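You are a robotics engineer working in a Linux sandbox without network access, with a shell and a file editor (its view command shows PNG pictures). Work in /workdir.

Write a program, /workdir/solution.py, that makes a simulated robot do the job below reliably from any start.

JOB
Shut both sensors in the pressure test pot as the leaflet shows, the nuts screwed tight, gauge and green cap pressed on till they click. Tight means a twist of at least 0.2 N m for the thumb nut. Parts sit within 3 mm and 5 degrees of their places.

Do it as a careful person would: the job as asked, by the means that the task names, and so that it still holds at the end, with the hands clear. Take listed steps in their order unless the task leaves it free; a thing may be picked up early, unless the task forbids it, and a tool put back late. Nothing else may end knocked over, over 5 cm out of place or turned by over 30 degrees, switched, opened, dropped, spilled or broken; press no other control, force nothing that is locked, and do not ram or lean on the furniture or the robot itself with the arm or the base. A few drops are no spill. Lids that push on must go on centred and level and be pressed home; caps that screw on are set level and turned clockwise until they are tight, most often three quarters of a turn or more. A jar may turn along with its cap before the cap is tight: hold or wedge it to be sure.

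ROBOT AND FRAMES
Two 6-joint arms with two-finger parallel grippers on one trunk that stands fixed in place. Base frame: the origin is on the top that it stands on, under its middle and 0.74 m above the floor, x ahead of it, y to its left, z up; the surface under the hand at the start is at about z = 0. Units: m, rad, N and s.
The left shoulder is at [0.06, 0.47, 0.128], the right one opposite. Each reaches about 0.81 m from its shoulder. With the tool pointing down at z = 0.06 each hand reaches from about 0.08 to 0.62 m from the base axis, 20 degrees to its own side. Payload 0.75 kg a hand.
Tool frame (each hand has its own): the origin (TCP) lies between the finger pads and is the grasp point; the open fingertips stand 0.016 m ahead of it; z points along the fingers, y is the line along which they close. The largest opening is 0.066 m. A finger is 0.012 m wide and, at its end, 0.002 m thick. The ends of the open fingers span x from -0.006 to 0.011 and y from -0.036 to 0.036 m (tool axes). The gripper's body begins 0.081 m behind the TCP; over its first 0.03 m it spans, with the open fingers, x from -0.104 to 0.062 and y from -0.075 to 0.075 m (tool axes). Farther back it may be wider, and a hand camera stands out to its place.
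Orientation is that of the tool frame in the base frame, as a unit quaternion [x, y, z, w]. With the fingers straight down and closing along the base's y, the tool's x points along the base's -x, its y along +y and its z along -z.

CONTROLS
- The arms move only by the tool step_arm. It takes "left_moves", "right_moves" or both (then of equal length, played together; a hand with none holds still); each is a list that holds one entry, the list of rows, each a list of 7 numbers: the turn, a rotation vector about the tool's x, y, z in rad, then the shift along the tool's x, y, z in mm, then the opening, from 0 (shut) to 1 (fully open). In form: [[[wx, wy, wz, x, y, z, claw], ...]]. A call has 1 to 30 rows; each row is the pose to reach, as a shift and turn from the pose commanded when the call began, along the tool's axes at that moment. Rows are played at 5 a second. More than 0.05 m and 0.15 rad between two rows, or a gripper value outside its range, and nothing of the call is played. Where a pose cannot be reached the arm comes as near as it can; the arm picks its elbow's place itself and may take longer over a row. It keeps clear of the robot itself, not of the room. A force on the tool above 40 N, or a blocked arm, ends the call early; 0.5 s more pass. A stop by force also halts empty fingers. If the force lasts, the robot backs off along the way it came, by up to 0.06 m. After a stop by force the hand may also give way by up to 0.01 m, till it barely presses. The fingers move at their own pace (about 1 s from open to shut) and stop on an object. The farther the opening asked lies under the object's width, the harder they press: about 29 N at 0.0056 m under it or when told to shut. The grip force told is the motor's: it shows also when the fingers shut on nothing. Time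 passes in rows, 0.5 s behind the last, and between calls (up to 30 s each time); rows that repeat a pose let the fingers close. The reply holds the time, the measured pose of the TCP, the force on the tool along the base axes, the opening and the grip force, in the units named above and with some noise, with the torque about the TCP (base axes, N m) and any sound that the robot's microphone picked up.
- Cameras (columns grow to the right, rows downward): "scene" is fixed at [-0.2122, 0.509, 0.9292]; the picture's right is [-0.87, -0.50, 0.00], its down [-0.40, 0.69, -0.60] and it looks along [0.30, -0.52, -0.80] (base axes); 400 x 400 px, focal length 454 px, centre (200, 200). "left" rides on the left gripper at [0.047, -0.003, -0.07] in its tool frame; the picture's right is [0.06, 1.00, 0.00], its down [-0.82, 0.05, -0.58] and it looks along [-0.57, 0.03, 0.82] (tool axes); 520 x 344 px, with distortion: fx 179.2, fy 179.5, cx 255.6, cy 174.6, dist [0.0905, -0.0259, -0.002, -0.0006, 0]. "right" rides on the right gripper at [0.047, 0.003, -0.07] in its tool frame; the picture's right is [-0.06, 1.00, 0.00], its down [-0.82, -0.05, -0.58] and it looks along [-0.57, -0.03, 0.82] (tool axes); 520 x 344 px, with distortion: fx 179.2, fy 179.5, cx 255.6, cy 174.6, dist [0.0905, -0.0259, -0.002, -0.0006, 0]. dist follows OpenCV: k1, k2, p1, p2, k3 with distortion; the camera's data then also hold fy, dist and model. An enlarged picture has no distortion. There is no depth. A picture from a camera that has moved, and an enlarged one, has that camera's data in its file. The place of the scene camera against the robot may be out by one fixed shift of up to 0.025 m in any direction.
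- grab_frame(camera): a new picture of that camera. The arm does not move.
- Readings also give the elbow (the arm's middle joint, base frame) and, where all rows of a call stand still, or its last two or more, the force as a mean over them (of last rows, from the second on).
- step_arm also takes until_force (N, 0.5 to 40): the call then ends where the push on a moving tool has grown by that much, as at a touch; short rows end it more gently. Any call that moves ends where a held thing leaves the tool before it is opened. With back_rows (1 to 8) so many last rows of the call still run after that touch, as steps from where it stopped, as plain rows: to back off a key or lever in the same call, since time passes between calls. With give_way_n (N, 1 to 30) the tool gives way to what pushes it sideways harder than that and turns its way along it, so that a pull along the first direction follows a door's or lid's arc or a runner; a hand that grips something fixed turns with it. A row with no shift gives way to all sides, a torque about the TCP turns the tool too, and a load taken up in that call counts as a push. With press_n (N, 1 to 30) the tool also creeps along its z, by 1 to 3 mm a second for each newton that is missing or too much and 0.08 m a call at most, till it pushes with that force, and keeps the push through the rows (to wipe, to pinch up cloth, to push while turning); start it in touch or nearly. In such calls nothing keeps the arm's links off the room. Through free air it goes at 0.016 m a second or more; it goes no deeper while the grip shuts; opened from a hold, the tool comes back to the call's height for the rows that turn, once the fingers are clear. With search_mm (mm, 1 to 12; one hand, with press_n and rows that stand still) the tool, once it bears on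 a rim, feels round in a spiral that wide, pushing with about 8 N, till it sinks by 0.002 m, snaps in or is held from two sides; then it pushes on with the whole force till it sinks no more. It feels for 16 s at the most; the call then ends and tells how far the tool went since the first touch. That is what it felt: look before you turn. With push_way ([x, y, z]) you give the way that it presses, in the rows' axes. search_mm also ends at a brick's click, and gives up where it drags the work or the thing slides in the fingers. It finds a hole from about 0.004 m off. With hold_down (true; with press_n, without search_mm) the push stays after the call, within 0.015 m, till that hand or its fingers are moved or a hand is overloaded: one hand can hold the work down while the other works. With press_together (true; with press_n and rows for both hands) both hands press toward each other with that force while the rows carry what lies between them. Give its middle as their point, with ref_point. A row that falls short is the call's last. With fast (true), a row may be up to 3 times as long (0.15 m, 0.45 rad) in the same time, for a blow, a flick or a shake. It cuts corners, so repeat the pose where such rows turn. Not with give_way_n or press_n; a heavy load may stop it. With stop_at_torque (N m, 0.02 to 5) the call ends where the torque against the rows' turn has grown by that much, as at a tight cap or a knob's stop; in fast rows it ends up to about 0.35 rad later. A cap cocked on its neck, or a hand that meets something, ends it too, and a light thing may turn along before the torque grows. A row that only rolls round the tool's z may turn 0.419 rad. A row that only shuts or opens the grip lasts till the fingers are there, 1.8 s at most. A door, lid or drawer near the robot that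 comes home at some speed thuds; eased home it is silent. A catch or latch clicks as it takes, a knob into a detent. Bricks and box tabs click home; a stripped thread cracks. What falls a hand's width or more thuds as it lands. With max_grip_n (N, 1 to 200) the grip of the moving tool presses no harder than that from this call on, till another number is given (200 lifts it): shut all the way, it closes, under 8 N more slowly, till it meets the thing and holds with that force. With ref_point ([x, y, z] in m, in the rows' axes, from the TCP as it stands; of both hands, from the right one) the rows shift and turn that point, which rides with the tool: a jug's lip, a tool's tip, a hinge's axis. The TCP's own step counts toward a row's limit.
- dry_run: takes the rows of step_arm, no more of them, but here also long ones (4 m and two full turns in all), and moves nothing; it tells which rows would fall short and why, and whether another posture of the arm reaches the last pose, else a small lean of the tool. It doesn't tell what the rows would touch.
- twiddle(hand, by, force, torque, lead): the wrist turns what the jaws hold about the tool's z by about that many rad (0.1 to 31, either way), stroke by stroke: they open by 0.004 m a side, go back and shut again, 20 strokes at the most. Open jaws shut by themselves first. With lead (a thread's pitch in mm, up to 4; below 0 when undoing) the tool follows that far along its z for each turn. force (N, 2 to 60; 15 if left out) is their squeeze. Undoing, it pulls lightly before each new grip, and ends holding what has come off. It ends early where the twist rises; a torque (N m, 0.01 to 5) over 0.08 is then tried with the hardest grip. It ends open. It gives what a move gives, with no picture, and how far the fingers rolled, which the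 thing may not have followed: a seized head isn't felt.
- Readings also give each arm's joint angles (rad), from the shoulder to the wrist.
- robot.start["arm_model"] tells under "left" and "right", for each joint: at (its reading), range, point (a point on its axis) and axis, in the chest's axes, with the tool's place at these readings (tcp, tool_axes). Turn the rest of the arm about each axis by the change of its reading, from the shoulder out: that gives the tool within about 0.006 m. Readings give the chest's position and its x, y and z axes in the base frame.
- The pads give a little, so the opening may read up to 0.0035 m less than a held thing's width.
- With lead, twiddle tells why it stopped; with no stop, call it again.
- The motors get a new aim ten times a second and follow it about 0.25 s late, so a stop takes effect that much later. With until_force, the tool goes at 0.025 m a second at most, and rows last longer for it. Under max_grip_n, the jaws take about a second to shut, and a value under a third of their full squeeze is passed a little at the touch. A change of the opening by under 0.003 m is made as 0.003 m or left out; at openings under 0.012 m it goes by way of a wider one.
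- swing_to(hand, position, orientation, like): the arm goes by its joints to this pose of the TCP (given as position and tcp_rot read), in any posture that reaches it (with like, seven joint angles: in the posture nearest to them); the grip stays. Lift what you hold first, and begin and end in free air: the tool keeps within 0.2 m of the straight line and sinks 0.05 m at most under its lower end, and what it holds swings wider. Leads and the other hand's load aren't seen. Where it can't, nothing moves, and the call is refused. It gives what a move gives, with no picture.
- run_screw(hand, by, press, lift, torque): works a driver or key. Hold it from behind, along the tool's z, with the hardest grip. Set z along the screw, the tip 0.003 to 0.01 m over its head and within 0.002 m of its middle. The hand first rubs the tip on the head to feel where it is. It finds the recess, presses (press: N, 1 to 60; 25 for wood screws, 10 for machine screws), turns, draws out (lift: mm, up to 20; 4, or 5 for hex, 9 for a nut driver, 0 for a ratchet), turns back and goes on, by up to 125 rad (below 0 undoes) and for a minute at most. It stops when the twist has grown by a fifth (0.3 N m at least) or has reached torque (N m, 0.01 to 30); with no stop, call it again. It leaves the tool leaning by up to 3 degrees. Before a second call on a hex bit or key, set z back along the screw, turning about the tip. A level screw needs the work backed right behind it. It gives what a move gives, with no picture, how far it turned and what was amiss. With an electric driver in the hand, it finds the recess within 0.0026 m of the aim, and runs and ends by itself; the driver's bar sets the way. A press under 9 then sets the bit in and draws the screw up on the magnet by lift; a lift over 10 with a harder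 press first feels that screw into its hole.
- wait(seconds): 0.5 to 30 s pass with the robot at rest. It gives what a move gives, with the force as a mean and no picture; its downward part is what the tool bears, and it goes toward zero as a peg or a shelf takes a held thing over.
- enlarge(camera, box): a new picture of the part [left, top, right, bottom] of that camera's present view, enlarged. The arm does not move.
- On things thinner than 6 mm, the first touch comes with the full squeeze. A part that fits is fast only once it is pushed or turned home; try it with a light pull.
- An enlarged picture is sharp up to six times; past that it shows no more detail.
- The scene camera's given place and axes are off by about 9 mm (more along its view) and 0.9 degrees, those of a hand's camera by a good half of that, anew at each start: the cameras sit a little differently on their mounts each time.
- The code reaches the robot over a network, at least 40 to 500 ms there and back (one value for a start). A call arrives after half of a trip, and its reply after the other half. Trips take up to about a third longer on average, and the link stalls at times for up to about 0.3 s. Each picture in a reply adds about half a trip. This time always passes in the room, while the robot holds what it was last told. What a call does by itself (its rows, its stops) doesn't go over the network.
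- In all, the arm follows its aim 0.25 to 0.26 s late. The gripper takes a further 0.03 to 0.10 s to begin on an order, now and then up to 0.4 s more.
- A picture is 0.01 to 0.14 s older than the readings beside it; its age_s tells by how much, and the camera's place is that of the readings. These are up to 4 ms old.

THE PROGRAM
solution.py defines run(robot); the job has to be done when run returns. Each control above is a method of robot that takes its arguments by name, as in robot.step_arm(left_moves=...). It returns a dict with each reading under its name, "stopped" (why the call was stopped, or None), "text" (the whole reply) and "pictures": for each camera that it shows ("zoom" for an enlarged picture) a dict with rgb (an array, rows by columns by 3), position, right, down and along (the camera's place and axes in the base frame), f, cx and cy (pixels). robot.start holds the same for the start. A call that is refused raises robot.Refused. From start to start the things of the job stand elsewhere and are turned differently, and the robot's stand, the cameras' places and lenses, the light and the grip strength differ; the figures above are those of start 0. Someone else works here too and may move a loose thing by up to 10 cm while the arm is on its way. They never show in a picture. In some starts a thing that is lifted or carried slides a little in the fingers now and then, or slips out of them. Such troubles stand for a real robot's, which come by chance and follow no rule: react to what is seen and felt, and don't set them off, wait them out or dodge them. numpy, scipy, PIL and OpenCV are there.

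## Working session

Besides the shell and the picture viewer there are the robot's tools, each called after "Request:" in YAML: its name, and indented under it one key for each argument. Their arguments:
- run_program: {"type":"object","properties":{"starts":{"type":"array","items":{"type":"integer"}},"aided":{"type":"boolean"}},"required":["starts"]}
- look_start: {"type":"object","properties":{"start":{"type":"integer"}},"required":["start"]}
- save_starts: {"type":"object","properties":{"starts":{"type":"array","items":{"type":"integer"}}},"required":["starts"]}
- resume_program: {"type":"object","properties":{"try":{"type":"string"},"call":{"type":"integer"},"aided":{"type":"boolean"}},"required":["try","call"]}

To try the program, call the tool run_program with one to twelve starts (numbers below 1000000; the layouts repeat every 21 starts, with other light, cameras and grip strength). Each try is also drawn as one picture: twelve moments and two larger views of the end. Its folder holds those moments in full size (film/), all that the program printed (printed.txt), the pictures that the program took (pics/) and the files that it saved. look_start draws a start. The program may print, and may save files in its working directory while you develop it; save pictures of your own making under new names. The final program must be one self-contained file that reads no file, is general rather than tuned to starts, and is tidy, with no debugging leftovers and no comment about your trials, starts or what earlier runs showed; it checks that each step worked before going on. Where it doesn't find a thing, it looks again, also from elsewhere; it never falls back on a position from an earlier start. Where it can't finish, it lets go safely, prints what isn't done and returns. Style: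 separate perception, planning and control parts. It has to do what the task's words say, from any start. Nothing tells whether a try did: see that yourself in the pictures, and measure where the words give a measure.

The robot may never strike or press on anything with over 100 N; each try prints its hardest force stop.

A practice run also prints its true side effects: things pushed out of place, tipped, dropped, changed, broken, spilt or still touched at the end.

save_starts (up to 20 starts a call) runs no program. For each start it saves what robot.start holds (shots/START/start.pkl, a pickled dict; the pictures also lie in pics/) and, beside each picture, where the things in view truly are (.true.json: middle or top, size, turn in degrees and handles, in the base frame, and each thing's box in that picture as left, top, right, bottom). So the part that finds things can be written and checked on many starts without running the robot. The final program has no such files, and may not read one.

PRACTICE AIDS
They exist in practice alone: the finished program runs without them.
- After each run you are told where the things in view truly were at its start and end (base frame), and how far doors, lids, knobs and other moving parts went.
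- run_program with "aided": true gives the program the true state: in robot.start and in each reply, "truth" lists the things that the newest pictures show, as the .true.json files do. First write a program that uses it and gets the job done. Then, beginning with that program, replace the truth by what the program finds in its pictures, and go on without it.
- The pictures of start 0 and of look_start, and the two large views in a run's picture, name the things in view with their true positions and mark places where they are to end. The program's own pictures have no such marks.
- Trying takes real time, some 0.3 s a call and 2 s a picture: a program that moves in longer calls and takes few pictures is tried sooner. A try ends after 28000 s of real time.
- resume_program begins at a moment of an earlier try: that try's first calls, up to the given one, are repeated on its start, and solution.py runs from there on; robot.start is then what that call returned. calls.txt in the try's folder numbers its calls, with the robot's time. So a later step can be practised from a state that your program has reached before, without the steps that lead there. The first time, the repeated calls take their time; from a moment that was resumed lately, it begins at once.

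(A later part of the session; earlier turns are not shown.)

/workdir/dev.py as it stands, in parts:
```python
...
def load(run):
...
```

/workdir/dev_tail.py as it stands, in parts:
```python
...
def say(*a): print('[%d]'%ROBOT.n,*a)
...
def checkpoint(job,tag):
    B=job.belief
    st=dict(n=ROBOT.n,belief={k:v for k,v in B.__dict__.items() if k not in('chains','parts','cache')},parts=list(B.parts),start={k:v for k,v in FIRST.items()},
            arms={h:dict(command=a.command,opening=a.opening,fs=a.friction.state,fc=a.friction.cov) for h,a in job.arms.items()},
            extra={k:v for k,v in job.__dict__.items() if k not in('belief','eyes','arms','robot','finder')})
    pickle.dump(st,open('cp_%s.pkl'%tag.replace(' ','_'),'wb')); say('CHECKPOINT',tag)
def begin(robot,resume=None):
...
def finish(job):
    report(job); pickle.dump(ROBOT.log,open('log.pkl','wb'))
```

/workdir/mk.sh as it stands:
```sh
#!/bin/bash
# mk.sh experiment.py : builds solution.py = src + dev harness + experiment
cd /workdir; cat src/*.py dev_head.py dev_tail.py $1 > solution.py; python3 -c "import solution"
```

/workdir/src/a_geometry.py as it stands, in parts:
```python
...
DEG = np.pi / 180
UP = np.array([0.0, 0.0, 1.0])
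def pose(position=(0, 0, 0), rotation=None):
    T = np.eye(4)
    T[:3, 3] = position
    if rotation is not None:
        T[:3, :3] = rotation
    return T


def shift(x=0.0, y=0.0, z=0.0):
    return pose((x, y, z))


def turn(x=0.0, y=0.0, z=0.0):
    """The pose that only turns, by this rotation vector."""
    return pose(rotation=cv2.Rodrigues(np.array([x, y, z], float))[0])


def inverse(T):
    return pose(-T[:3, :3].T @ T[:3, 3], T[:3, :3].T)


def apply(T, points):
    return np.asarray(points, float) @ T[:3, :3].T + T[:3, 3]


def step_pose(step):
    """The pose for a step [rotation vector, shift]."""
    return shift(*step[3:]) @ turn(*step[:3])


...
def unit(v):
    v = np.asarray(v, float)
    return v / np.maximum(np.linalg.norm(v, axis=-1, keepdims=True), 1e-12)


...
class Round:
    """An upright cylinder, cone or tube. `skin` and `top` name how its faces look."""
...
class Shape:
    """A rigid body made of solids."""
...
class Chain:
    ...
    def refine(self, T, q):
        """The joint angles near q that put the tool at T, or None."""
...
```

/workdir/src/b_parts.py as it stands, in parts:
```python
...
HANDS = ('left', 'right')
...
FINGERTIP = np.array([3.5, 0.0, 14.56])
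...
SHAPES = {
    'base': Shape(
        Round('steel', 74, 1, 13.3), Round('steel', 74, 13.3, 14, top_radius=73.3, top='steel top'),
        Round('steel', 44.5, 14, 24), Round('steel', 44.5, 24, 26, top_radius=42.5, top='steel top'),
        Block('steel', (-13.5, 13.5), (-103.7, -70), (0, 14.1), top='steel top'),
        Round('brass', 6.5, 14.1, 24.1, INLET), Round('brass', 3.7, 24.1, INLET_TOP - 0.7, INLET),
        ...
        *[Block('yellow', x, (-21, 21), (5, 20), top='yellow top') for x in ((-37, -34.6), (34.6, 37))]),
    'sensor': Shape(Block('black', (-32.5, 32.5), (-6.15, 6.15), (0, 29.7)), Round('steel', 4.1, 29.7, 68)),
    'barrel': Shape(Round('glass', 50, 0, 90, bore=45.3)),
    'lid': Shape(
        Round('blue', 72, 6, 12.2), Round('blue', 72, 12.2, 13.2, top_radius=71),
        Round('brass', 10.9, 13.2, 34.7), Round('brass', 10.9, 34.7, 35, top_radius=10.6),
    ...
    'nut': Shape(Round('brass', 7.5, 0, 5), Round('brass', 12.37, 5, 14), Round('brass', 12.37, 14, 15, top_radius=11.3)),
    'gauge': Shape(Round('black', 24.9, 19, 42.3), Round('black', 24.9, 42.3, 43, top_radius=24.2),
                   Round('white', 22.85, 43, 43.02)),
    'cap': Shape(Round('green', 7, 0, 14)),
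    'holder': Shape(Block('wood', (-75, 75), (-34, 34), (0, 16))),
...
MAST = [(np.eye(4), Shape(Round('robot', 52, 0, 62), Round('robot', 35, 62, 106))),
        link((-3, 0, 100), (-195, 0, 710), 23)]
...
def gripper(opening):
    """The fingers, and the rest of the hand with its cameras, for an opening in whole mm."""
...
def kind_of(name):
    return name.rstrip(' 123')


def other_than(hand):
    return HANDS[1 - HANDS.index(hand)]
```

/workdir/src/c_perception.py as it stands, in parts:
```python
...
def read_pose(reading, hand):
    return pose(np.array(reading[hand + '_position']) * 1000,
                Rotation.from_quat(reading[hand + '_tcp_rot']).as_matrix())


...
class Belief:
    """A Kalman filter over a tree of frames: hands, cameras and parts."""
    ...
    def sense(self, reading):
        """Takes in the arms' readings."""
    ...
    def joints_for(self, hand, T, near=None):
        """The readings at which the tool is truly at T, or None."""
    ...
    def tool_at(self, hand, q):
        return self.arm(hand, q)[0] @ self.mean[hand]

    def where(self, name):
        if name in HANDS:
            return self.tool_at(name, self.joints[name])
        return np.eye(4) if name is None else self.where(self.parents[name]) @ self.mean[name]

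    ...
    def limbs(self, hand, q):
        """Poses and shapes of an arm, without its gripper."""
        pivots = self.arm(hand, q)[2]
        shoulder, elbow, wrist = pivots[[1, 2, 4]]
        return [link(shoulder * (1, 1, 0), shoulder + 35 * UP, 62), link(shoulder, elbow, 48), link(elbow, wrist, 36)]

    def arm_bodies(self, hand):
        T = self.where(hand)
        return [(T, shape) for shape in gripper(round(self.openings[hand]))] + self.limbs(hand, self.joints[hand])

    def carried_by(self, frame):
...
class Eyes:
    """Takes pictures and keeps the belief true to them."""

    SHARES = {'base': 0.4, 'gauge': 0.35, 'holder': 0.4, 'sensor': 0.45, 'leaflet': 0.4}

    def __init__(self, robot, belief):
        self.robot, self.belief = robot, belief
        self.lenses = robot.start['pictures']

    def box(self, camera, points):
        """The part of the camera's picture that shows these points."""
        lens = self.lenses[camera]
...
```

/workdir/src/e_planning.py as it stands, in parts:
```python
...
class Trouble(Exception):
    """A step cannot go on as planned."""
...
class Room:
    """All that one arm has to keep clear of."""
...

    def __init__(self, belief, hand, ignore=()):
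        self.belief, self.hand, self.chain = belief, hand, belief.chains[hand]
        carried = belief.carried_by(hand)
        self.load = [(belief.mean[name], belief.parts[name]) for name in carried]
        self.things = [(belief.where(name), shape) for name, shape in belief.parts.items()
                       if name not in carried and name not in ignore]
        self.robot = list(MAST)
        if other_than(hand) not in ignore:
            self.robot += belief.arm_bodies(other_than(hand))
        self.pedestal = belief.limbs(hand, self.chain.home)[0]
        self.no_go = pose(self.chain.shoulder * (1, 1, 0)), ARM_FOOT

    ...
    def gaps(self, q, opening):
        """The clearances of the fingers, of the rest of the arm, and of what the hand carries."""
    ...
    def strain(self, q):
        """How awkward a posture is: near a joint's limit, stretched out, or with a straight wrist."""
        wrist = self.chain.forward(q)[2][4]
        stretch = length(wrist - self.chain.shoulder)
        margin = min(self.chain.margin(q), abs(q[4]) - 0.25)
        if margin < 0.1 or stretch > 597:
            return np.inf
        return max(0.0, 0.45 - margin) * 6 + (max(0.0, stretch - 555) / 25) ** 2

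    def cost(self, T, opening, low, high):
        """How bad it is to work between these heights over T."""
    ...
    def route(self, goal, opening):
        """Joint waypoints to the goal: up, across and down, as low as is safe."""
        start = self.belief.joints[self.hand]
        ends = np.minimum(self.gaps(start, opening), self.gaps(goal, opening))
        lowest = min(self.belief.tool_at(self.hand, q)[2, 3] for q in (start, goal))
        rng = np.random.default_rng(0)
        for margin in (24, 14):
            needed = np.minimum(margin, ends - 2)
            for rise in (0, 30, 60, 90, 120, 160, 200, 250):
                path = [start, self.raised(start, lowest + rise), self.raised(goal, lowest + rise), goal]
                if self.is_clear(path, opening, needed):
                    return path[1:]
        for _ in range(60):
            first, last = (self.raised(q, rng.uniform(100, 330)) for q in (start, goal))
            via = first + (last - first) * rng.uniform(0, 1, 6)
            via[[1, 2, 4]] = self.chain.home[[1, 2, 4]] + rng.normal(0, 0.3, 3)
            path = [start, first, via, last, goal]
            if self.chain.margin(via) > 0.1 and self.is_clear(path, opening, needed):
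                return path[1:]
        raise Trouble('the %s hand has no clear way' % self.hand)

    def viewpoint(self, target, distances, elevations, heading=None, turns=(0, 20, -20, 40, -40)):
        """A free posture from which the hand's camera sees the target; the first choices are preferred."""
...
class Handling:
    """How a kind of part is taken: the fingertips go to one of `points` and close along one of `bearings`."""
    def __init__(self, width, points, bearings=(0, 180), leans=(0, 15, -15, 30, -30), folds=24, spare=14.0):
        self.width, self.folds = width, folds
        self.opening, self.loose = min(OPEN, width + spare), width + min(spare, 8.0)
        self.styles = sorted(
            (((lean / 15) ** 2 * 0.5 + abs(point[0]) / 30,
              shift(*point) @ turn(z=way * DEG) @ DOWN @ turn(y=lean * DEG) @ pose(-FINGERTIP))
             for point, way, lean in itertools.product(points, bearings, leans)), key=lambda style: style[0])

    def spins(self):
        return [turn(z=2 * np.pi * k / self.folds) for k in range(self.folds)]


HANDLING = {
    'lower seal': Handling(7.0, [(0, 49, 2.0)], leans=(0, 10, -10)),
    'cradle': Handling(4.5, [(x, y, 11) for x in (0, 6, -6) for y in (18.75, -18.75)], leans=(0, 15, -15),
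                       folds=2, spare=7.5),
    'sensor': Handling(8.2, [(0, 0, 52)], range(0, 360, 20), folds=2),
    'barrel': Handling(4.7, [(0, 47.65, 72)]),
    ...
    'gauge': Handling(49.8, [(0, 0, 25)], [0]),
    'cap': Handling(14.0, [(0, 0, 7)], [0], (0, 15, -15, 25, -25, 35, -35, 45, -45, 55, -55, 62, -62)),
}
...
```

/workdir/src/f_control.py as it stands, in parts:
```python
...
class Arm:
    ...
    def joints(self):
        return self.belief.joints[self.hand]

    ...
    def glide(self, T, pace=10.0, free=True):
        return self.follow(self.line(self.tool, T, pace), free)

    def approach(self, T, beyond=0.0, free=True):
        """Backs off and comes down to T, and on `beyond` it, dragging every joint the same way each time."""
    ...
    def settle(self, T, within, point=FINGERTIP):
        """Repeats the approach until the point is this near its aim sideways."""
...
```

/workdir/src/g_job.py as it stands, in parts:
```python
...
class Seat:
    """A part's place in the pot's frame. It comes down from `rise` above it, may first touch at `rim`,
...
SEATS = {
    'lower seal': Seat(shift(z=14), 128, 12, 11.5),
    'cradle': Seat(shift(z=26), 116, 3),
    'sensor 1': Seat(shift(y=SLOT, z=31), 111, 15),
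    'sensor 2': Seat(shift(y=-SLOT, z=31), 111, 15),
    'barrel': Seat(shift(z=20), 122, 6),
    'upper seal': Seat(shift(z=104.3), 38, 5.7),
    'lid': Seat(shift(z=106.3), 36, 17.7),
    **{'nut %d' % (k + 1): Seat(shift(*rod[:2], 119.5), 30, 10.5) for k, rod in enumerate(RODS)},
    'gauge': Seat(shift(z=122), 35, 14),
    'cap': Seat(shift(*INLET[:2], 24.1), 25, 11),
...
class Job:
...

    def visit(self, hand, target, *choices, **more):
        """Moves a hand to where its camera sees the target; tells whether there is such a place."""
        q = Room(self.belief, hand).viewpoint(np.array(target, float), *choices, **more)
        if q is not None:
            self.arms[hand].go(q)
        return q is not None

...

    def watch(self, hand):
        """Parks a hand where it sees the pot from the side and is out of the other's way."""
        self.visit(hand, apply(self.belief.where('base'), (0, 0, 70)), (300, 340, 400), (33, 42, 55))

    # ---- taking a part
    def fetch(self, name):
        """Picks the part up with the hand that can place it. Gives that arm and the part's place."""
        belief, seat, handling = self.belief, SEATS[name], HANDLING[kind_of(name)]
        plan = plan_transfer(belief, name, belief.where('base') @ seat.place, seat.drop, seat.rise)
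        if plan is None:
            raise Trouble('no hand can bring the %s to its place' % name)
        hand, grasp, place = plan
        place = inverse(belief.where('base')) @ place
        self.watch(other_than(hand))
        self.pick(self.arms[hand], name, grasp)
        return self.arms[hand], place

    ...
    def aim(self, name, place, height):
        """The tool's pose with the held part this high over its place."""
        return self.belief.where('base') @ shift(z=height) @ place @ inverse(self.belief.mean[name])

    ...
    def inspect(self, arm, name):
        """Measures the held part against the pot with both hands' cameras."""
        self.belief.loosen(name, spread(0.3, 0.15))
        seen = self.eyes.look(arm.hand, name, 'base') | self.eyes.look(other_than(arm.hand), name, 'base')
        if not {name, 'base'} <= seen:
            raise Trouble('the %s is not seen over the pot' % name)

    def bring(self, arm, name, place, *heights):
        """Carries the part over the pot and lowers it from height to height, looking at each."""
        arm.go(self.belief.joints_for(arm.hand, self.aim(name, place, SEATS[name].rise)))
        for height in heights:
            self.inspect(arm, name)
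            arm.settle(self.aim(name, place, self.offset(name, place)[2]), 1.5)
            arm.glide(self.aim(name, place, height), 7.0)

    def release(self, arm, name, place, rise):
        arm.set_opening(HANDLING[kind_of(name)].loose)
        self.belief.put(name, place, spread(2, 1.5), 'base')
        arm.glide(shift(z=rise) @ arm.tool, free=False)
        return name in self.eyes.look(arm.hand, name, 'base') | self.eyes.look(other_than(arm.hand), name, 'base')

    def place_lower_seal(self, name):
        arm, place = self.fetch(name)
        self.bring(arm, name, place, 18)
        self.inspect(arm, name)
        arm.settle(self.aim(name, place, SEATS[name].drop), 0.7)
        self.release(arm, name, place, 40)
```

View /workdir/v/a.png

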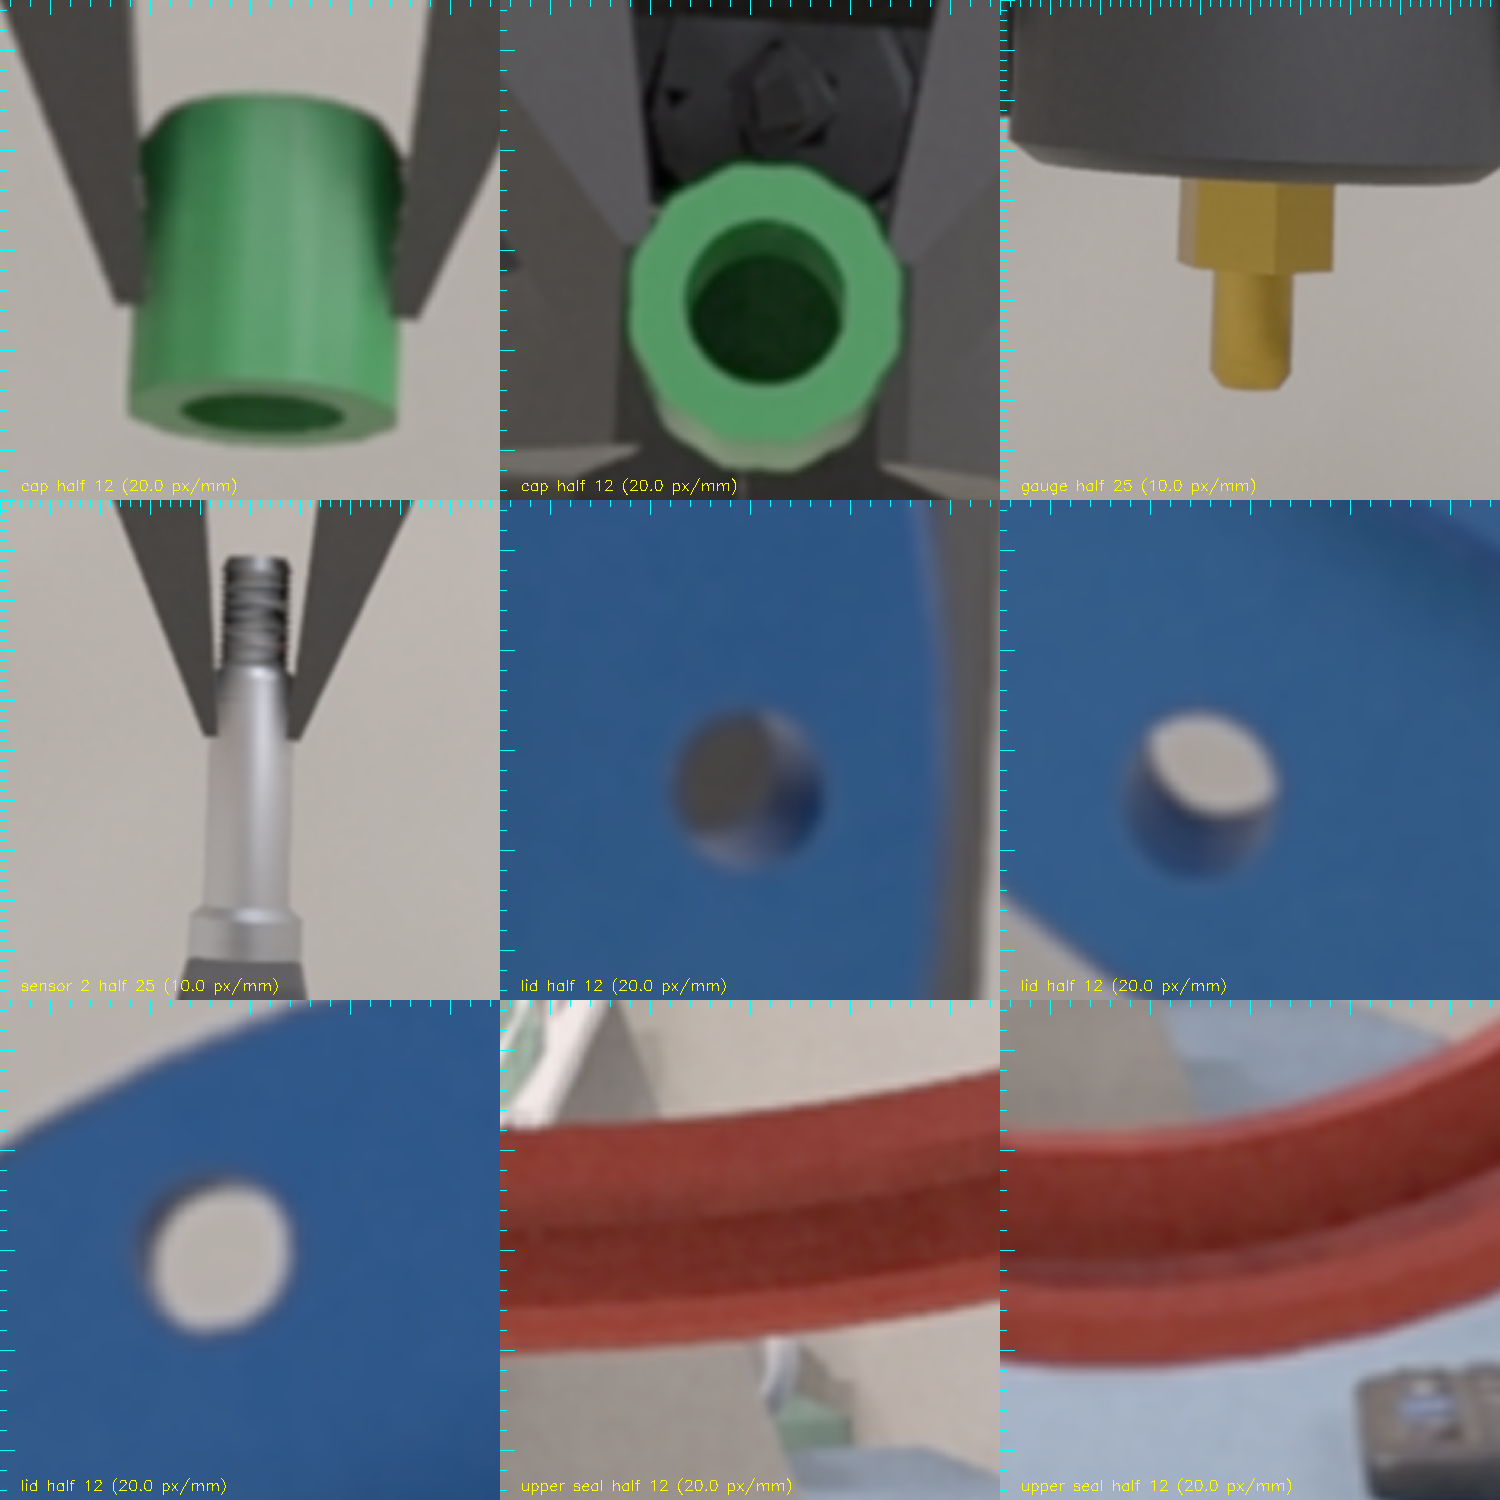

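```bash
cd /workdir; cp -r src old/src_c4a; python3 - <<'E'
s=open('src/b_parts.py').read()
s=s.replace("""Round('steel', 4.1, 29.7, 68)),""","""Round('steel', 5.5, 29.7, 34),
                    Round('steel', 4.15, 34, 57), Round('steel', 3.3, 57, 68)),""")
s=s.replace("""        Round('blue', 72, 6, 12.2),""","""        Round('blue', 44.5, 0, 6), Round('blue', 72, 6, 12.2),""")
s=s.replace("""    'gauge': Shape(Round('black', 24.9, 19, 42.3),""","""    'gauge': Shape(Round('brass', 4, 0, 12), Round('brass', 7.6, 12, 20),
                   Round('black', 24.9, 20.5, 42.3),""")
s=s.replace("""Shape(Round('green', 7, 0, 14)),""","""Shape(Round('green', 6.7, 0, 13), Round('green', 6.7, 13, 14, top_radius=5.9)),""")
open('src/b_parts.py','w').write(s)
s=open('src/c_perception.py').read()
s=s.replace("'leaflet': 0.4}","'leaflet': 0.4, 'nut': 0.45, 'cap': 0.45}").replace("'sensor': 0.45","'sensor': 0.4")
open('src/c_perception.py','w').write(s)
s=open('src/e_planning.py').read()
s=s.replace("Handling(14.0, [(0, 0, 7)]","Handling(13.4, [(0, 0, 6)]")
open('src/e_planning.py','w').write(s)
s=open('src/g_job.py').read()
s=s.replace("Seat(shift(z=14), 128, 12, 11.5)","Seat(shift(z=14), 128, 12, 10.7)").replace("Seat(shift(z=122), 35, 14)","Seat(shift(z=129.3), 35, 12)").replace("38, 5.7)","38, 5.7, 2.5)")
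s=s[:s.index("    def place_lower_seal")]+'''    def place_lower_seal(self, name):
        """A finger does not fit between ring and boss, so the far side is hooked on and the near side let fall."""
        arm, place = self.fetch(name)
        seat = SEATS[name]
        self.bring(arm, name, place, 24)
        grip = apply(place @ inverse(self.belief.mean[name]), FINGERTIP) * (1, 1, 0) + place[2, 3] * UP
        near = unit(grip * (1, 1, 0))
        hooked = pose(grip) @ turn(*np.cross(near, UP) * 4.5 * DEG) @ pose(-grip) @ place
        arm.settle(self.aim(name, hooked, 23), 1.0)
        self.inspect(arm, name)
        arm.settle(self.aim(name, hooked, 21), 0.8)
        arm.glide(self.aim(name, hooked, seat.drop + 3), 3.0, free=False)
        arm.glide(self.aim(name, pose(0.8 * near) @ hooked, seat.drop), 2.0, free=False)
        self.release(arm, name, place, 40)

    def insert(self, arm, name, place):
        """Pecks until the part goes past the rim of its seat, then lowers it home."""
        seat, bias = SEATS[name], np.zeros(3)
        depth = min(seat.rim, 3.5)
        for peck in range(14):
            if peck % 2 == 0:
                if peck:
                    arm.glide(shift(z=6) @ arm.tool, free=False)
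                self.inspect(arm, name)
                arm.settle(self.aim(name, place, seat.rim + 3), 1.0)
            arm.approach(self.aim(name, pose(bias) @ place, seat.rim + 0.5), depth + 0.5, free=False)
            offset = self.offset(name, place)
            say('peck', peck, offset, 'rim', seat.rim, 'F', arm.reply[arm.hand + '_contact_force'])
            if offset[2] < seat.rim - 0.55 * depth:
                break
            bias -= 0.3 * offset * (1, 1, 0)
        else:
            raise Trouble('the %s does not go in' % name)
        if offset[2] > seat.drop + 1:
            arm.glide(self.aim(name, place, seat.drop - 0.5), 3.0, free=False)

    def place_part(self, name):
        arm, place = self.fetch(name)
        self.bring(arm, name, place, SEATS[name].rim + 7)
        self.insert(arm, name, place)
        self.release(arm, name, place, 40)
'''
open('src/g_job.py','w').write(s)
E
cat > x.py <<'E'
def run(robot):
    job=begin(robot,'/workdir/runs/021_start0/cp_survey.pkl'); B=job.belief
    try:
        job.place_lower_seal('lower seal'); checkpoint(job,'lower seal')
        for name in ('cradle','sensor 1','sensor 2','barrel','upper seal','lid'):
            job.place_part(name); checkpoint(job,name)
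    except Exception: traceback.print_exc(file=__import__('sys').stdout)
    finish(job)
E
./mk.sh x.py
```

```text
(no output)
```

Request:
resume_program:
  try: "021_start0"
  call: 20
  aided: true

```text
start 0: the program ran to its end; ended at 58 s after 2 calls; force stops 1, the hardest at 40 N; side effects: none; picture: runs/025_start0/film.png
truly, at the start (base frame, m): test pot base middle [0.195, -0.022, 0.065], turned -90.0 degrees; lower seal middle [0.031, 0.144, 0.012], turned -80.0 degrees; sensor cradle middle [-0.01, 0.258, 0.01], turned -88.0 degrees; finished sensor middle [0.041, -0.19, 0.038], turned -68.0 degrees; finished sensor middle [0.072, -0.177, 0.038], turned -68.0 degrees; clear barrel middle [0.189, 0.306, 0.045], turned -89.0 degrees; upper seal middle [0.254, 0.171, 0.004], turned -85.0 degrees; pot lid middle [0.273, -0.213, 0.018], turned -80.0 degrees; thumb nut middle [0.216, -0.366, 0.008], turned -96.0 degrees; thumb nut middle [0.164, -0.373, 0.008], turned -81.0 degrees; thumb nut middle [0.292, -0.349, 0.008], turned -85.0 degrees; pressure gauge middle [0.085, -0.254, 0.027], turned -68.0 degrees; safety goggles middle [0.6, 0.54, 0.037], turned -76.0 degrees; sensor holder middle [0.068, -0.212, 0.008], turned -68.0 degrees; leaflet middle [0.499, -0.048, 0.133], turned -98.0 degrees
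truly, at the end (base frame, m): test pot base middle [0.195, -0.022, 0.065], turned -90.0 degrees; lower seal middle [0.031, 0.144, 0.012], turned -80.0 degrees; sensor cradle middle [-0.01, 0.258, 0.01], turned -88.0 degrees; finished sensor middle [0.041, -0.19, 0.038], turned -68.0 degrees; finished sensor middle [0.072, -0.177, 0.038], turned -68.0 degrees; clear barrel middle [0.189, 0.306, 0.045], turned -89.0 degrees; upper seal middle [0.254, 0.171, 0.004], turned -85.0 degrees; pot lid middle [0.273, -0.213, 0.018], turned -80.0 degrees; thumb nut middle [0.216, -0.366, 0.008], turned -96.0 degrees; thumb nut middle [0.164, -0.373, 0.008], turned -81.0 degrees; thumb nut middle [0.292, -0.349, 0.008], turned -85.0 degrees; pressure gauge middle [0.085, -0.254, 0.027], turned -68.0 degrees; seal rest middle [0.031, 0.144, 0.005], turned -80.0 degrees; sensor holder middle [0.068, -0.212, 0.008], turned -68.0 degrees; leaflet middle [0.499, -0.048, 0.133], turned -98.0 degrees
[21] pick lower seal right at [ 56.81 100.92  25.75] lean 0 q [1.56 0.9  0.79 0.05 1.45 1.12]
  [22] STOPPED stopped in row 21 (right hand): the force on the tool passed its limit at 40 N (the readings are from after the stop) (hand on the other arm); the commanded pose is now the measured one
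Traceback (most recent call last):
  File "solution.py", line 1481, in run
    job.place_lower_seal('lower seal'); checkpoint(job,'lower seal')
    ~~~~~~~~~~~~~~~~~~~~^^^^^^^^^^^^^^
  File "solution.py", line 1320, in place_lower_seal
    arm, place = self.fetch(name)
                 ~~~~~~~~~~^^^^^^
  File "solution.py", line 1263, in fetch
    self.pick(self.arms[hand], name, grasp)
    ~~~~~~~~~^^^^^^^^^^^^^^^^^^^^^^^^^^^^^^
  File "solution.py", line 1388, in <lambda>
    setattr(cls,name,lambda self,*a,**k: fn(orig,self,*a,**k))
                                         ~~^^^^^^^^^^^^^^^^^^
  File "solution.py", line 1441, in _
    orig(self,arm,name,grasp)
    ~~~~^^^^^^^^^^^^^^^^^^^^^
  File "solution.py", line 1269, in pick
    arm.go(belief.joints_for(arm.hand, shift(z=55) @ belief.where(name) @ grasp))
    ~~~~~~^^^^^^^^^^^^^^^^^^^^^^^^^^^^^^^^^^^^^^^^^^^^^^^^^^^^^^^^^^^^^^^^^^^^^^^
  File "solution.py", line 1154, in go
    self.travel(Room(self.belief, self.hand, ignore).route(goal, self.width))
    ~~~~~~~~~~~^^^^^^^^^^^^^^^^^^^^^^^^^^^^^^^^^^^^^^^^^^^^^^^^^^^^^^^^^^^^^^
  File "solution.py", line 1151, in travel
    raise Trouble('the %s arm was stopped on its way' % self.hand)
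<run_path>.Trouble: the right arm was stopped on its way
  base [ 1.5 -1.1 -0.2]  lower seal [ 1.4 -0.5  0.2]  cradle [0.7 0.2 0.1]  sensor 1 [ 0.8 -1.9  0.1]  sensor 2 [ 0.5 -2.5  0.1]  barrel [ 2.4 -0.8  0.4]  upper seal [ 1.8 -0.9 -0.6]  lid [ 0.6 -1.6 -0. ]  nut 1 [ 0.5 -2.3  0.1]  nut 2 [ 0.5 -2.2 -0.1]  nut 3 [ 0.7 -2.7 -0.1]  gauge [ 0.6 -1.7  0.2]  holder [-0.1 -0.9  0.1]  leaflet [-2.5  0.1  0. ]
   left [ 0.85  0.86 -0.47 -2.44 -0.12  1.31  0.    0.31 -0.06 -0.11 -0.24  0.  ] cam [ 0.2   0.08  0.23 -6.13 -1.49  1.75] fr [ 1.28  4.76 -1.08  0.26 -2.2   1.35] [1.01 0.97 1.03 0.92 0.99 0.89]
   right [ 1.02  0.7  -0.05 -2.75 -0.42  0.13 -0.    0.04 -0.14 -0.09 -0.03 -0.  ] cam [ 0.14 -0.06 -0.5   3.81  1.13 -5.12] fr [-1.92 -0.39 -0.43  1.66 -0.98 -1.88] [1.01 1.07 1.02 0.98 0.95 0.95]
```

```bash
cd /workdir; cut -c1-250 runs/025_start0/printed.txt | grep -v " look "
```

```text
[21] pick lower seal right at [ 56.81 100.92  25.75] lean 0 q [1.56 0.9  0.79 0.05 1.45 1.12]
  [22] STOPPED stopped in row 21 (right hand): the force on the tool passed its limit at 40 N (the readings are from after the stop) (hand on the other arm); the commanded pose is now the measured one
Traceback (most recent call last):
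  File "solution.py", line 1481, in run
    job.place_lower_seal('lower seal'); checkpoint(job,'lower seal')
    ~~~~~~~~~~~~~~~~~~~~^^^^^^^^^^^^^^
  File "solution.py", line 1320, in place_lower_seal
    arm, place = self.fetch(name)
                 ~~~~~~~~~~^^^^^^
  File "solution.py", line 1263, in fetch
    self.pick(self.arms[hand], name, grasp)
    ~~~~~~~~~^^^^^^^^^^^^^^^^^^^^^^^^^^^^^^
  File "solution.py", line 1388, in <lambda>
    setattr(cls,name,lambda self,*a,**k: fn(orig,self,*a,**k))
                                         ~~^^^^^^^^^^^^^^^^^^
  File "solution.py", line 1441, in _
    orig(self,arm,name,grasp)
    ~~~~^^^^^^^^^^^^^^^^^^^^^
  File "solution.py", line 1269, in pick
    arm.go(belief.joints_for(arm.hand, shift(z=55) @ belief.where(name) @ grasp))
    ~~~~~~^^^^^^^^^^^^^^^^^^^^^^^^^^^^^^^^^^^^^^^^^^^^^^^^^^^^^^^^^^^^^^^^^^^^^^^
  File "solution.py", line 1154, in go
    self.travel(Room(self.belief, self.hand, ignore).route(goal, self.width))
    ~~~~~~~~~~~^^^^^^^^^^^^^^^^^^^^^^^^^^^^^^^^^^^^^^^^^^^^^^^^^^^^^^^^^^^^^^
  File "solution.py", line 1151, in travel
    raise Trouble('the %s arm was stopped on its way' % self.hand)
<run_path>.Trouble: the right arm was stopped on its way
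  base [ 1.5 -1.1 -0.2]  lower seal [ 1.4 -0.5  0.2]  cradle [0.7 0.2 0.1]  sensor 1 [ 0.8 -1.9  0.1]  sensor 2 [ 0.5 -2.5  0.1]  barrel [ 2.4 -0.8  0.4]  upper seal [ 1.8 -0.9 -0.6]  lid [ 0.6 -1.6 -0. ]  nut 1 [ 0.5 -2.3  0.1]  nut 2 [ 0.5 -2.2 -0.
   left [ 0.85  0.86 -0.47 -2.44 -0.12  1.31  0.    0.31 -0.06 -0.11 -0.24  0.  ] cam [ 0.2   0.08  0.23 -6.13 -1.49  1.75] fr [ 1.28  4.76 -1.08  0.26 -2.2   1.35] [1.01 0.97 1.03 0.92 0.99 0.89]
   right [ 1.02  0.7  -0.05 -2.75 -0.42  0.13 -0.    0.04 -0.14 -0.09 -0.03 -0.  ] cam [ 0.14 -0.06 -0.5   3.81  1.13 -5.12] fr [-1.92 -0.39 -0.43  1.66 -0.98 -1.88] [1.01 1.07 1.02 0.98 0.95 0.95]
```

```bash
cd /workdir; cat > t15.py <<'E'
from lab import *
def load_cp(path):
    st=pickle.load(open(path,'rb')); B=Belief(st['start']); B.__dict__.update(st['belief']); B.parts={n:SHAPES[kind_of(n)] for n in st['parts']}; return B,st
if __name__=='__main__':
    B,st=load_cp('runs/021_start0/cp_survey.pkl')
    L=pickle.load(open('runs/025_start0/log.pkl','rb'))
    for n,k,kw,r in L:
        print(n,k,{a:len(b[0]) for a,b in kw.items()},r['left_position'],r['left_joint angles'],r['right_position'],r['right_joint angles'])
    B.sense(L[0][3]); q0=B.joints['right'].copy(); room=Room(B,'right')
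    T=read_pose(L[0][3],'right'); q=q0
    for i,row in enumerate(L[1][2]['right_moves'][0]):
        q=B.chains['right'].refine(T@step_pose(np.array(row[:6])),q); print(i+1,B.tool_at('right',q)[:3,3],q,room.gaps(q,66))
    B.sense(L[1][3]); print(Room(B,'right').gaps(B.joints['right'],21))
E
python3 t15.py; ls runs/025_start0/film
```

```text
21 step_arm {'left_moves': 11} [0.1672, 0.1486, 0.2186] [1.216, -0.478, 0.0, 2.218, 0.086, 0.707, -0.091] [0.1699, -0.1215, 0.2462] [1.237, -0.175, 0.0, 1.737, 0.054, 1.281, -0.033]
22 step_arm {'right_moves': 21} [0.1696, 0.1572, 0.2056] [1.21, -0.473, 0.0, 2.236, 0.059, 0.731, -0.145] [0.0664, 0.1026, 0.1241] [1.55, 0.822, 0.0, 0.635, 0.028, 1.614, 1.22]
1 [ 174.2  -116.65  239.34] [ 1.24 -0.16  1.73  0.05  1.28 -0.03] [40. 40. 40.]
2 [ 173.68 -113.42  239.43] [ 1.24 -0.15  1.72  0.05  1.29 -0.02] [40. 40. 40.]
3 [ 172.62 -104.15  239.53] [ 1.25 -0.11  1.68  0.05  1.31  0.03] [40. 40. 40.]
4 [169.43 -88.98 238.96] [ 1.27 -0.06  1.61  0.05  1.33  0.1 ] [40. 40. 40.]
5 [164.28 -69.11 236.83] [1.3  0.02 1.53 0.05 1.37 0.19] [40. 40. 40.]
6 [156.73 -45.95 232.24] [1.33 0.11 1.42 0.05 1.41 0.3 ] [40. 40. 40.]
7 [146.54 -21.26 224.59] [1.36 0.21 1.31 0.05 1.45 0.42] [40. 40. 40.]
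8 [133.87   3.04 213.75] [1.4  0.31 1.19 0.05 1.5  0.55] [40.   32.09 40.  ]
9 [119.32  25.21 200.23] [1.43 0.41 1.07 0.05 1.55 0.67] [40.   12.37 40.  ]
10 [103.91  43.92 185.06] [1.47 0.51 0.96 0.05 1.59 0.8 ] [37.24 10.41 40.  ]
11 [ 88.93  58.52 169.68] [1.5  0.6  0.86 0.05 1.63 0.91] [40.   14.78 40.  ]
12 [ 75.7   68.95 155.67] [1.52 0.67 0.78 0.05 1.66 1.  ] [40.    5.43 40.  ]
13 [ 65.38  75.69 144.49] [1.54 0.73 0.72 0.05 1.69 1.07] [40.   -4.97 40.  ]
14 [ 58.84  79.37 137.29] [1.55 0.76 0.68 0.05 1.7  1.11] [40.   -9.37 40.  ]
15 [ 56.61  80.52 134.81] [1.56 0.77 0.66 0.05 1.71 1.13] [ 40.   -10.77  40.  ]
16 [ 56.53  85.28 126.14] [1.56 0.79 0.66 0.05 1.68 1.13] [ 40.   -17.11  40.  ]
17 [ 56.36  92.51 105.02] [1.56 0.83 0.66 0.05 1.65 1.13] [ 40.   -23.18  40.  ]
18 [56.2  98.94 83.63] [1.56 0.87 0.66 0.05 1.61 1.13] [ 37.92 -24.6   40.  ]
19 [ 56.13 101.37  74.7 ] [1.56 0.88 0.66 0.05 1.59 1.13] [ 36.81 -18.32  40.  ]
20 [ 56.13 101.37  74.7 ] [1.56 0.88 0.66 0.05 1.59 1.13] [ 36.81 -18.32  40.  ]
21 [ 56.55 100.11  84.22] [1.56 0.86 0.67 0.06 1.6  1.12] [ 39.09 -24.73  40.  ]
[40.   -7.19 40.  ]
00_45s.png
01_45s.png
02_52s.png
03_52s.png
04_52s.png
05_52s.png
06_58s.png
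07_58s.png
08_58s.png
09_58s.png
10_58s.png
11_58s.png
```

View /workdir/runs/025_start0/film.png

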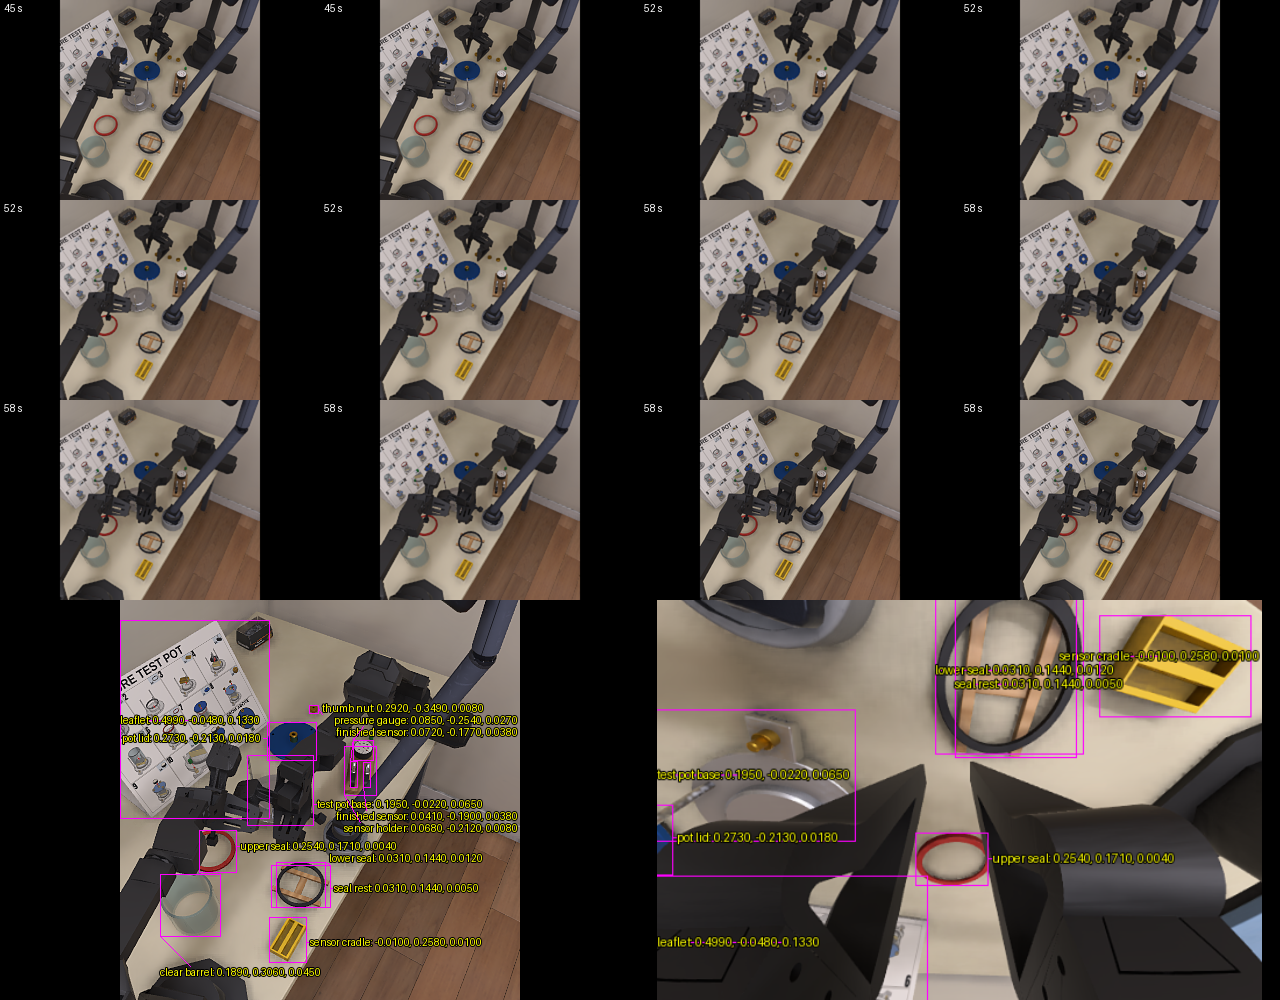

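```bash
cd /workdir; python3 - <<'E'
s=open('src/c_perception.py').read()
s=s.replace("""    def arm_bodies(self, hand):
        T = self.where(hand)
        return [(T, shape) for shape in gripper(round(self.openings[hand]))] + self.limbs(hand, self.joints[hand])
""","""    def arm_bodies(self, hand, q=None):
        q = self.joints[hand] if q is None else q
        return [(self.tool_at(hand, q), shape) for shape in gripper(round(self.openings[hand]))] + self.limbs(hand, q)
""")
open('src/c_perception.py','w').write(s)
s=open('src/e_planning.py').read()
s=s.replace("""    def __init__(self, belief, hand, ignore=()):
""","""    def __init__(self, belief, hand, ignore=(), reserved=()):
""").replace("""        self.robot = list(MAST)
""","""        self.robot = MAST + list(reserved)
""")
s=s.replace("""        lowest = min(self.belief.tool_at(self.hand, q)[2, 3] for q in (start, goal))
""","""        if self.gaps(goal, opening).min() < 0:
            raise Trouble('the %s hand has no room where it has to go' % self.hand)
        lowest = min(self.belief.tool_at(self.hand, q)[2, 3] for q in (start, goal))
""")
s=s.replace("""        return max(0.0, 0.45 - margin) * 6 + (max(0.0, stretch - 555) / 25) ** 2
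""","""        return max(0.0, 0.45 - margin) * 6 + (max(0.0, stretch - 530) / 35) ** 2
""")
open('src/e_planning.py','w').write(s)
s=open('src/g_job.py').read()
s=s.replace("""    def visit(self, hand, target, *choices, **more):
        \"\"\"Moves a hand to where its camera sees the target; tells whether there is such a place.\"\"\"
        q = Room(self.belief, hand).viewpoint(""","""    def visit(self, hand, target, *choices, reserved=(), **more):
        \"\"\"Moves a hand to where its camera sees the target; tells whether there is such a place.\"\"\"
        q = Room(self.belief, hand, reserved=reserved).viewpoint(""")
s=s.replace("""    def watch(self, hand):
        \"\"\"Parks a hand where it sees the pot from the side and is out of the other's way.\"\"\"
        self.visit(hand, apply(self.belief.where('base'), (0, 0, 70)), (300, 340, 400), (33, 42, 55))
""","""    def watch(self, hand, work=()):
        \"\"\"Parks a hand where it sees the pot from the side and is clear of the other one at these poses.\"\"\"
        belief, worker = self.belief, other_than(hand)
        postures = [q for q in (belief.joints_for(worker, T) for T in work) if q is not None]
        reserved = [body for q in postures for body in belief.arm_bodies(worker, q)]
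        if not self.visit(hand, apply(belief.where('base'), (0, 0, 70)), (300, 340, 400, 470), (33, 42, 55),
                          reserved=reserved):
            raise Trouble('the %s hand cannot get out of the way' % hand)
""")
s=s.replace("""        place = inverse(belief.where('base')) @ place
        self.watch(other_than(hand))
""","""        self.watch(other_than(hand), [shift(z=height) @ T @ grasp for T, heights in (
            (belief.where(name), (0, 60)), (place, (0, seat.rise))) for height in heights])
        place = inverse(belief.where('base')) @ place
""")
open('src/g_job.py','w').write(s)
E
cat > t16.py <<'E'
from t15 import *
B,st=load_cp('runs/021_start0/cp_survey.pkl'); name='lower seal'; seat=SEATS[name]; h=HANDLING[name]
for hand in HANDS:
    room=Room(B,hand,ignore=(name,other_than(hand)))
    for aw,style in h.styles[:2]:
        print(hand,aw,np.array([room.cost(B.where(name)@sp@style,h.opening,0,30) for sp in h.spins()]))
        print(hand,aw,np.array([room.cost(B.where('base')@seat.place@sp@style,h.loose,seat.drop,seat.rise) for sp in h.spins()]))
E
python3 t16.py
```

```text
left 0.0 [0.   0.   0.   0.   0.   0.   0.   0.   0.   0.83  inf  inf 0.86 0.   0.5  4.63  inf  inf  inf 5.49  inf 5.3  3.69 0.14]
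left 0.0 [inf inf inf inf inf inf inf inf inf inf inf inf inf inf inf inf inf inf inf inf inf inf inf inf]
left 0.0 [ inf 0.94 0.   0.   0.   0.   0.   0.   0.   0.   0.57 3.7   inf  inf 2.34  inf  inf  inf 4.2  0.19 0.   0.   0.73  inf]
left 0.0 [inf inf inf inf inf inf inf inf inf inf inf inf inf inf inf inf inf inf inf inf inf inf inf inf]
right 0.0 [ inf  inf  inf  inf  inf  inf  inf  inf  inf  inf  inf  inf  inf  inf  inf  inf  inf  inf  inf 8.22  inf 9.57  inf  inf]
right 0.0 [ inf  inf  inf  inf  inf  inf  inf  inf  inf  inf  inf  inf  inf  inf  inf  inf  inf  inf  inf  inf 8.65  inf  inf  inf]
right 0.0 [ inf  inf  inf  inf  inf  inf  inf  inf  inf  inf  inf  inf  inf  inf  inf  inf  inf  inf 6.41 3.12 4.19  inf  inf  inf]
right 0.0 [ inf  inf  inf  inf  inf  inf  inf  inf  inf  inf  inf  inf  inf  inf  inf  inf  inf  inf  inf  inf 8.65  inf  inf  inf]
```

```bash
cd /workdir; sed -i 's/128, 12, 10.7)/128, 12, 11.2)/' src/g_job.py; ./mk.sh x.py
```

```text
(no output)
```

Request:
resume_program:
  try: "021_start0"
  call: 20
  aided: true

```text
start 0: the program ran to its end; ended at 477 s after 206 calls; force stops 0; side effects: tp barrel is still touched; picture: runs/026_start0/film.png
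truly, at the start (base frame, m): test pot base middle [0.195, -0.022, 0.065], turned -90.0 degrees; lower seal middle [0.031, 0.144, 0.012], turned -80.0 degrees; sensor cradle middle [-0.01, 0.258, 0.01], turned -88.0 degrees; finished sensor middle [0.041, -0.19, 0.038], turned -68.0 degrees; finished sensor middle [0.072, -0.177, 0.038], turned -68.0 degrees; clear barrel middle [0.189, 0.306, 0.045], turned -89.0 degrees; upper seal middle [0.254, 0.171, 0.004], turned -85.0 degrees; pot lid middle [0.273, -0.213, 0.018], turned -80.0 degrees; thumb nut middle [0.216, -0.366, 0.008], turned -96.0 degrees; thumb nut middle [0.164, -0.373, 0.008], turned -81.0 degrees; thumb nut middle [0.292, -0.349, 0.008], turned -85.0 degrees; pressure gauge middle [0.085, -0.254, 0.027], turned -68.0 degrees; safety goggles middle [0.6, 0.54, 0.037], turned -76.0 degrees; sensor holder middle [0.068, -0.212, 0.008], turned -68.0 degrees; leaflet middle [0.499, -0.048, 0.133], turned -98.0 degrees
truly, at the end (base frame, m): test pot base middle [0.195, -0.022, 0.065], turned -90.0 degrees; lower seal middle [0.211, -0.022, 0.017], turned -73.0 degrees; sensor cradle middle [0.211, -0.022, 0.036], turned 90.0 degrees; finished sensor middle [0.175, -0.018, 0.04], turned -97.0 degrees; finished sensor middle [0.134, -0.02, 0.048], turned -85.0 degrees; clear barrel middle [0.208, -0.021, 0.074], turned -96.0 degrees; upper seal middle [0.254, 0.171, 0.004], turned -85.0 degrees; pot lid middle [0.273, -0.213, 0.018], turned -80.0 degrees; thumb nut middle [0.216, -0.366, 0.008], turned -96.0 degrees; thumb nut middle [0.164, -0.373, 0.008], turned -81.0 degrees; thumb nut middle [0.292, -0.349, 0.008], turned -85.0 degrees; pressure gauge middle [0.085, -0.254, 0.027], turned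 -68.0 degrees; sensor holder middle [0.068, -0.212, 0.008], turned -68.0 degrees; leaflet middle [0.499, -0.048, 0.133], turned -98.0 degrees; seal rest middle [0.032, 0.144, 0.005], turned -79.0 degrees
.15 0.15 0.14]
[207] peck 6 [0.83 0.34 6.55] rim 6 F [-1.2, 0.1, 0.8]
[208] peck 7 [0.58 0.55 6.55] rim 6 F [0.6, -0.4, 1.9]
[210] look left base:88/0.83/2 barrel:55/0.75/2 !sensor 1:34/0.09/0 !sensor 2:21/0.05/1
[211] look right base:308/0.69/0 barrel:42/0.69/2 !lower seal:33/0.24/0
[211] inspect barrel [-1.63 -2.97 31.8 ] tilt 3.25 change [-2.58  2.54  1.25 -2.99 -3.78  1.02] sd [0.13 0.12 2.55 0.16 0.15 0.14]
[213] peck 8 [0.94 0.5  6.29] rim 6 F [0.6, -3.6, 6.4]
[214] peck 9 [0.22 0.08 6.16] rim 6 F [-2.6, 4.5, 0.0]
[216] look left base:99/0.82/1 barrel:53/0.68/1 !sensor 1:27/0.00/0 !sensor 2:14/0.00/0
[217] look right base:312/0.70/0 barrel:44/0.73/2 !lower seal:32/0.03/0
[217] inspect barrel [-1.11 -4.11 31.07] tilt 2.02 change [-2.15  1.06  0.31 -1.19 -3.68  1.27] sd [0.13 0.11 5.13 0.17 0.14 0.14]
[219] peck 10 [ 0.22 -0.94  6.46] rim 6 F [-0.6, -2.7, 2.2]
[220] peck 11 [ 0.27 -1.66  6.48] rim 6 F [-1.4, -1.9, 1.8]
[222] look left base:97/0.79/1 barrel:47/0.70/1 !sensor 1:22/0.00/0
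[223] look right base:312/0.70/0 barrel:41/0.61/2 !lower seal:32/0.03/0
[223] inspect barrel [-0.61 -3.96 31.39] tilt 1.64 change [-1.54  1.03 -2.98 -1.28 -2.52  0.5 ] sd [0.14 0.12 6.15 0.17 0.16 0.15]
[225] peck 12 [-1.65  0.25  5.81] rim 6 F [-2.6, 5.0, -1.0]
[226] peck 13 [-0.14 -0.3   5.7 ] rim 6 F [-1.8, 0.5, 3.7]
Traceback (most recent call last):
  File "solution.py", line 1491, in run
    job.place_part(name); checkpoint(job,name)
    ~~~~~~~~~~~~~~^^^^^^
  File "solution.py", line 1365, in place_part
    self.insert(arm, name, place)
    ~~~~~~~~~~~^^^^^^^^^^^^^^^^^^
  File "solution.py", line 1358, in insert
    raise Trouble('the %s does not go in' % name)
<run_path>.Trouble: the barrel does not go in
  base [-0.6  0.2 -0.3]  lower seal [-1.1 -0.5 -1.5]  cradle [-0.5 -0.4 -0.5]  sensor 1 [  1.8   2.9 -11.1]  sensor 2 [10.8 -2.3 -0.4]  barrel [0.2 0.3 0.4]  upper seal [-0.8  0.6 -0.8]  lid [-0.9 -0.3 -0.8]  nut 1 [-0.7 -1.2 -0.1]  nut 2 [-0.7 -1.1  0. ]  nut 3 [-0.7 -1.3 -0.4]  gauge [-1.  -1.1  0.3]  holder [-1.5 -0.3  0.3]  leaflet [-2.5  0.1  0. ]  cap [-1.3 -0.7 -0.2]
   left [ 0.8   1.05 -0.33 -2.33 -0.12  1.47 -0.   -0.14  0.06 -0.06 -0.62  0.  ] cam [ 0.21 -0.02  0.19 -6.02 -1.57  1.59] fr [-3.61 -0.55  1.92 -7.08 -5.43  2.13] [0.96 1.06 1.03 0.9  0.94 0.72]
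   right [ 1.11  1.2  -0.68 -2.62 -0.28  0.15  0.   -0.37  0.42 -0.19 -0.64 -0.  ] cam [ 0.07  0.01 -0.48  3.66  1.07 -5.16] fr [ 1.31  7.95  1.8  -6.24 -2.53  7.34] [1.02 1.34 1.12 0.96 0.96 0.78]
```

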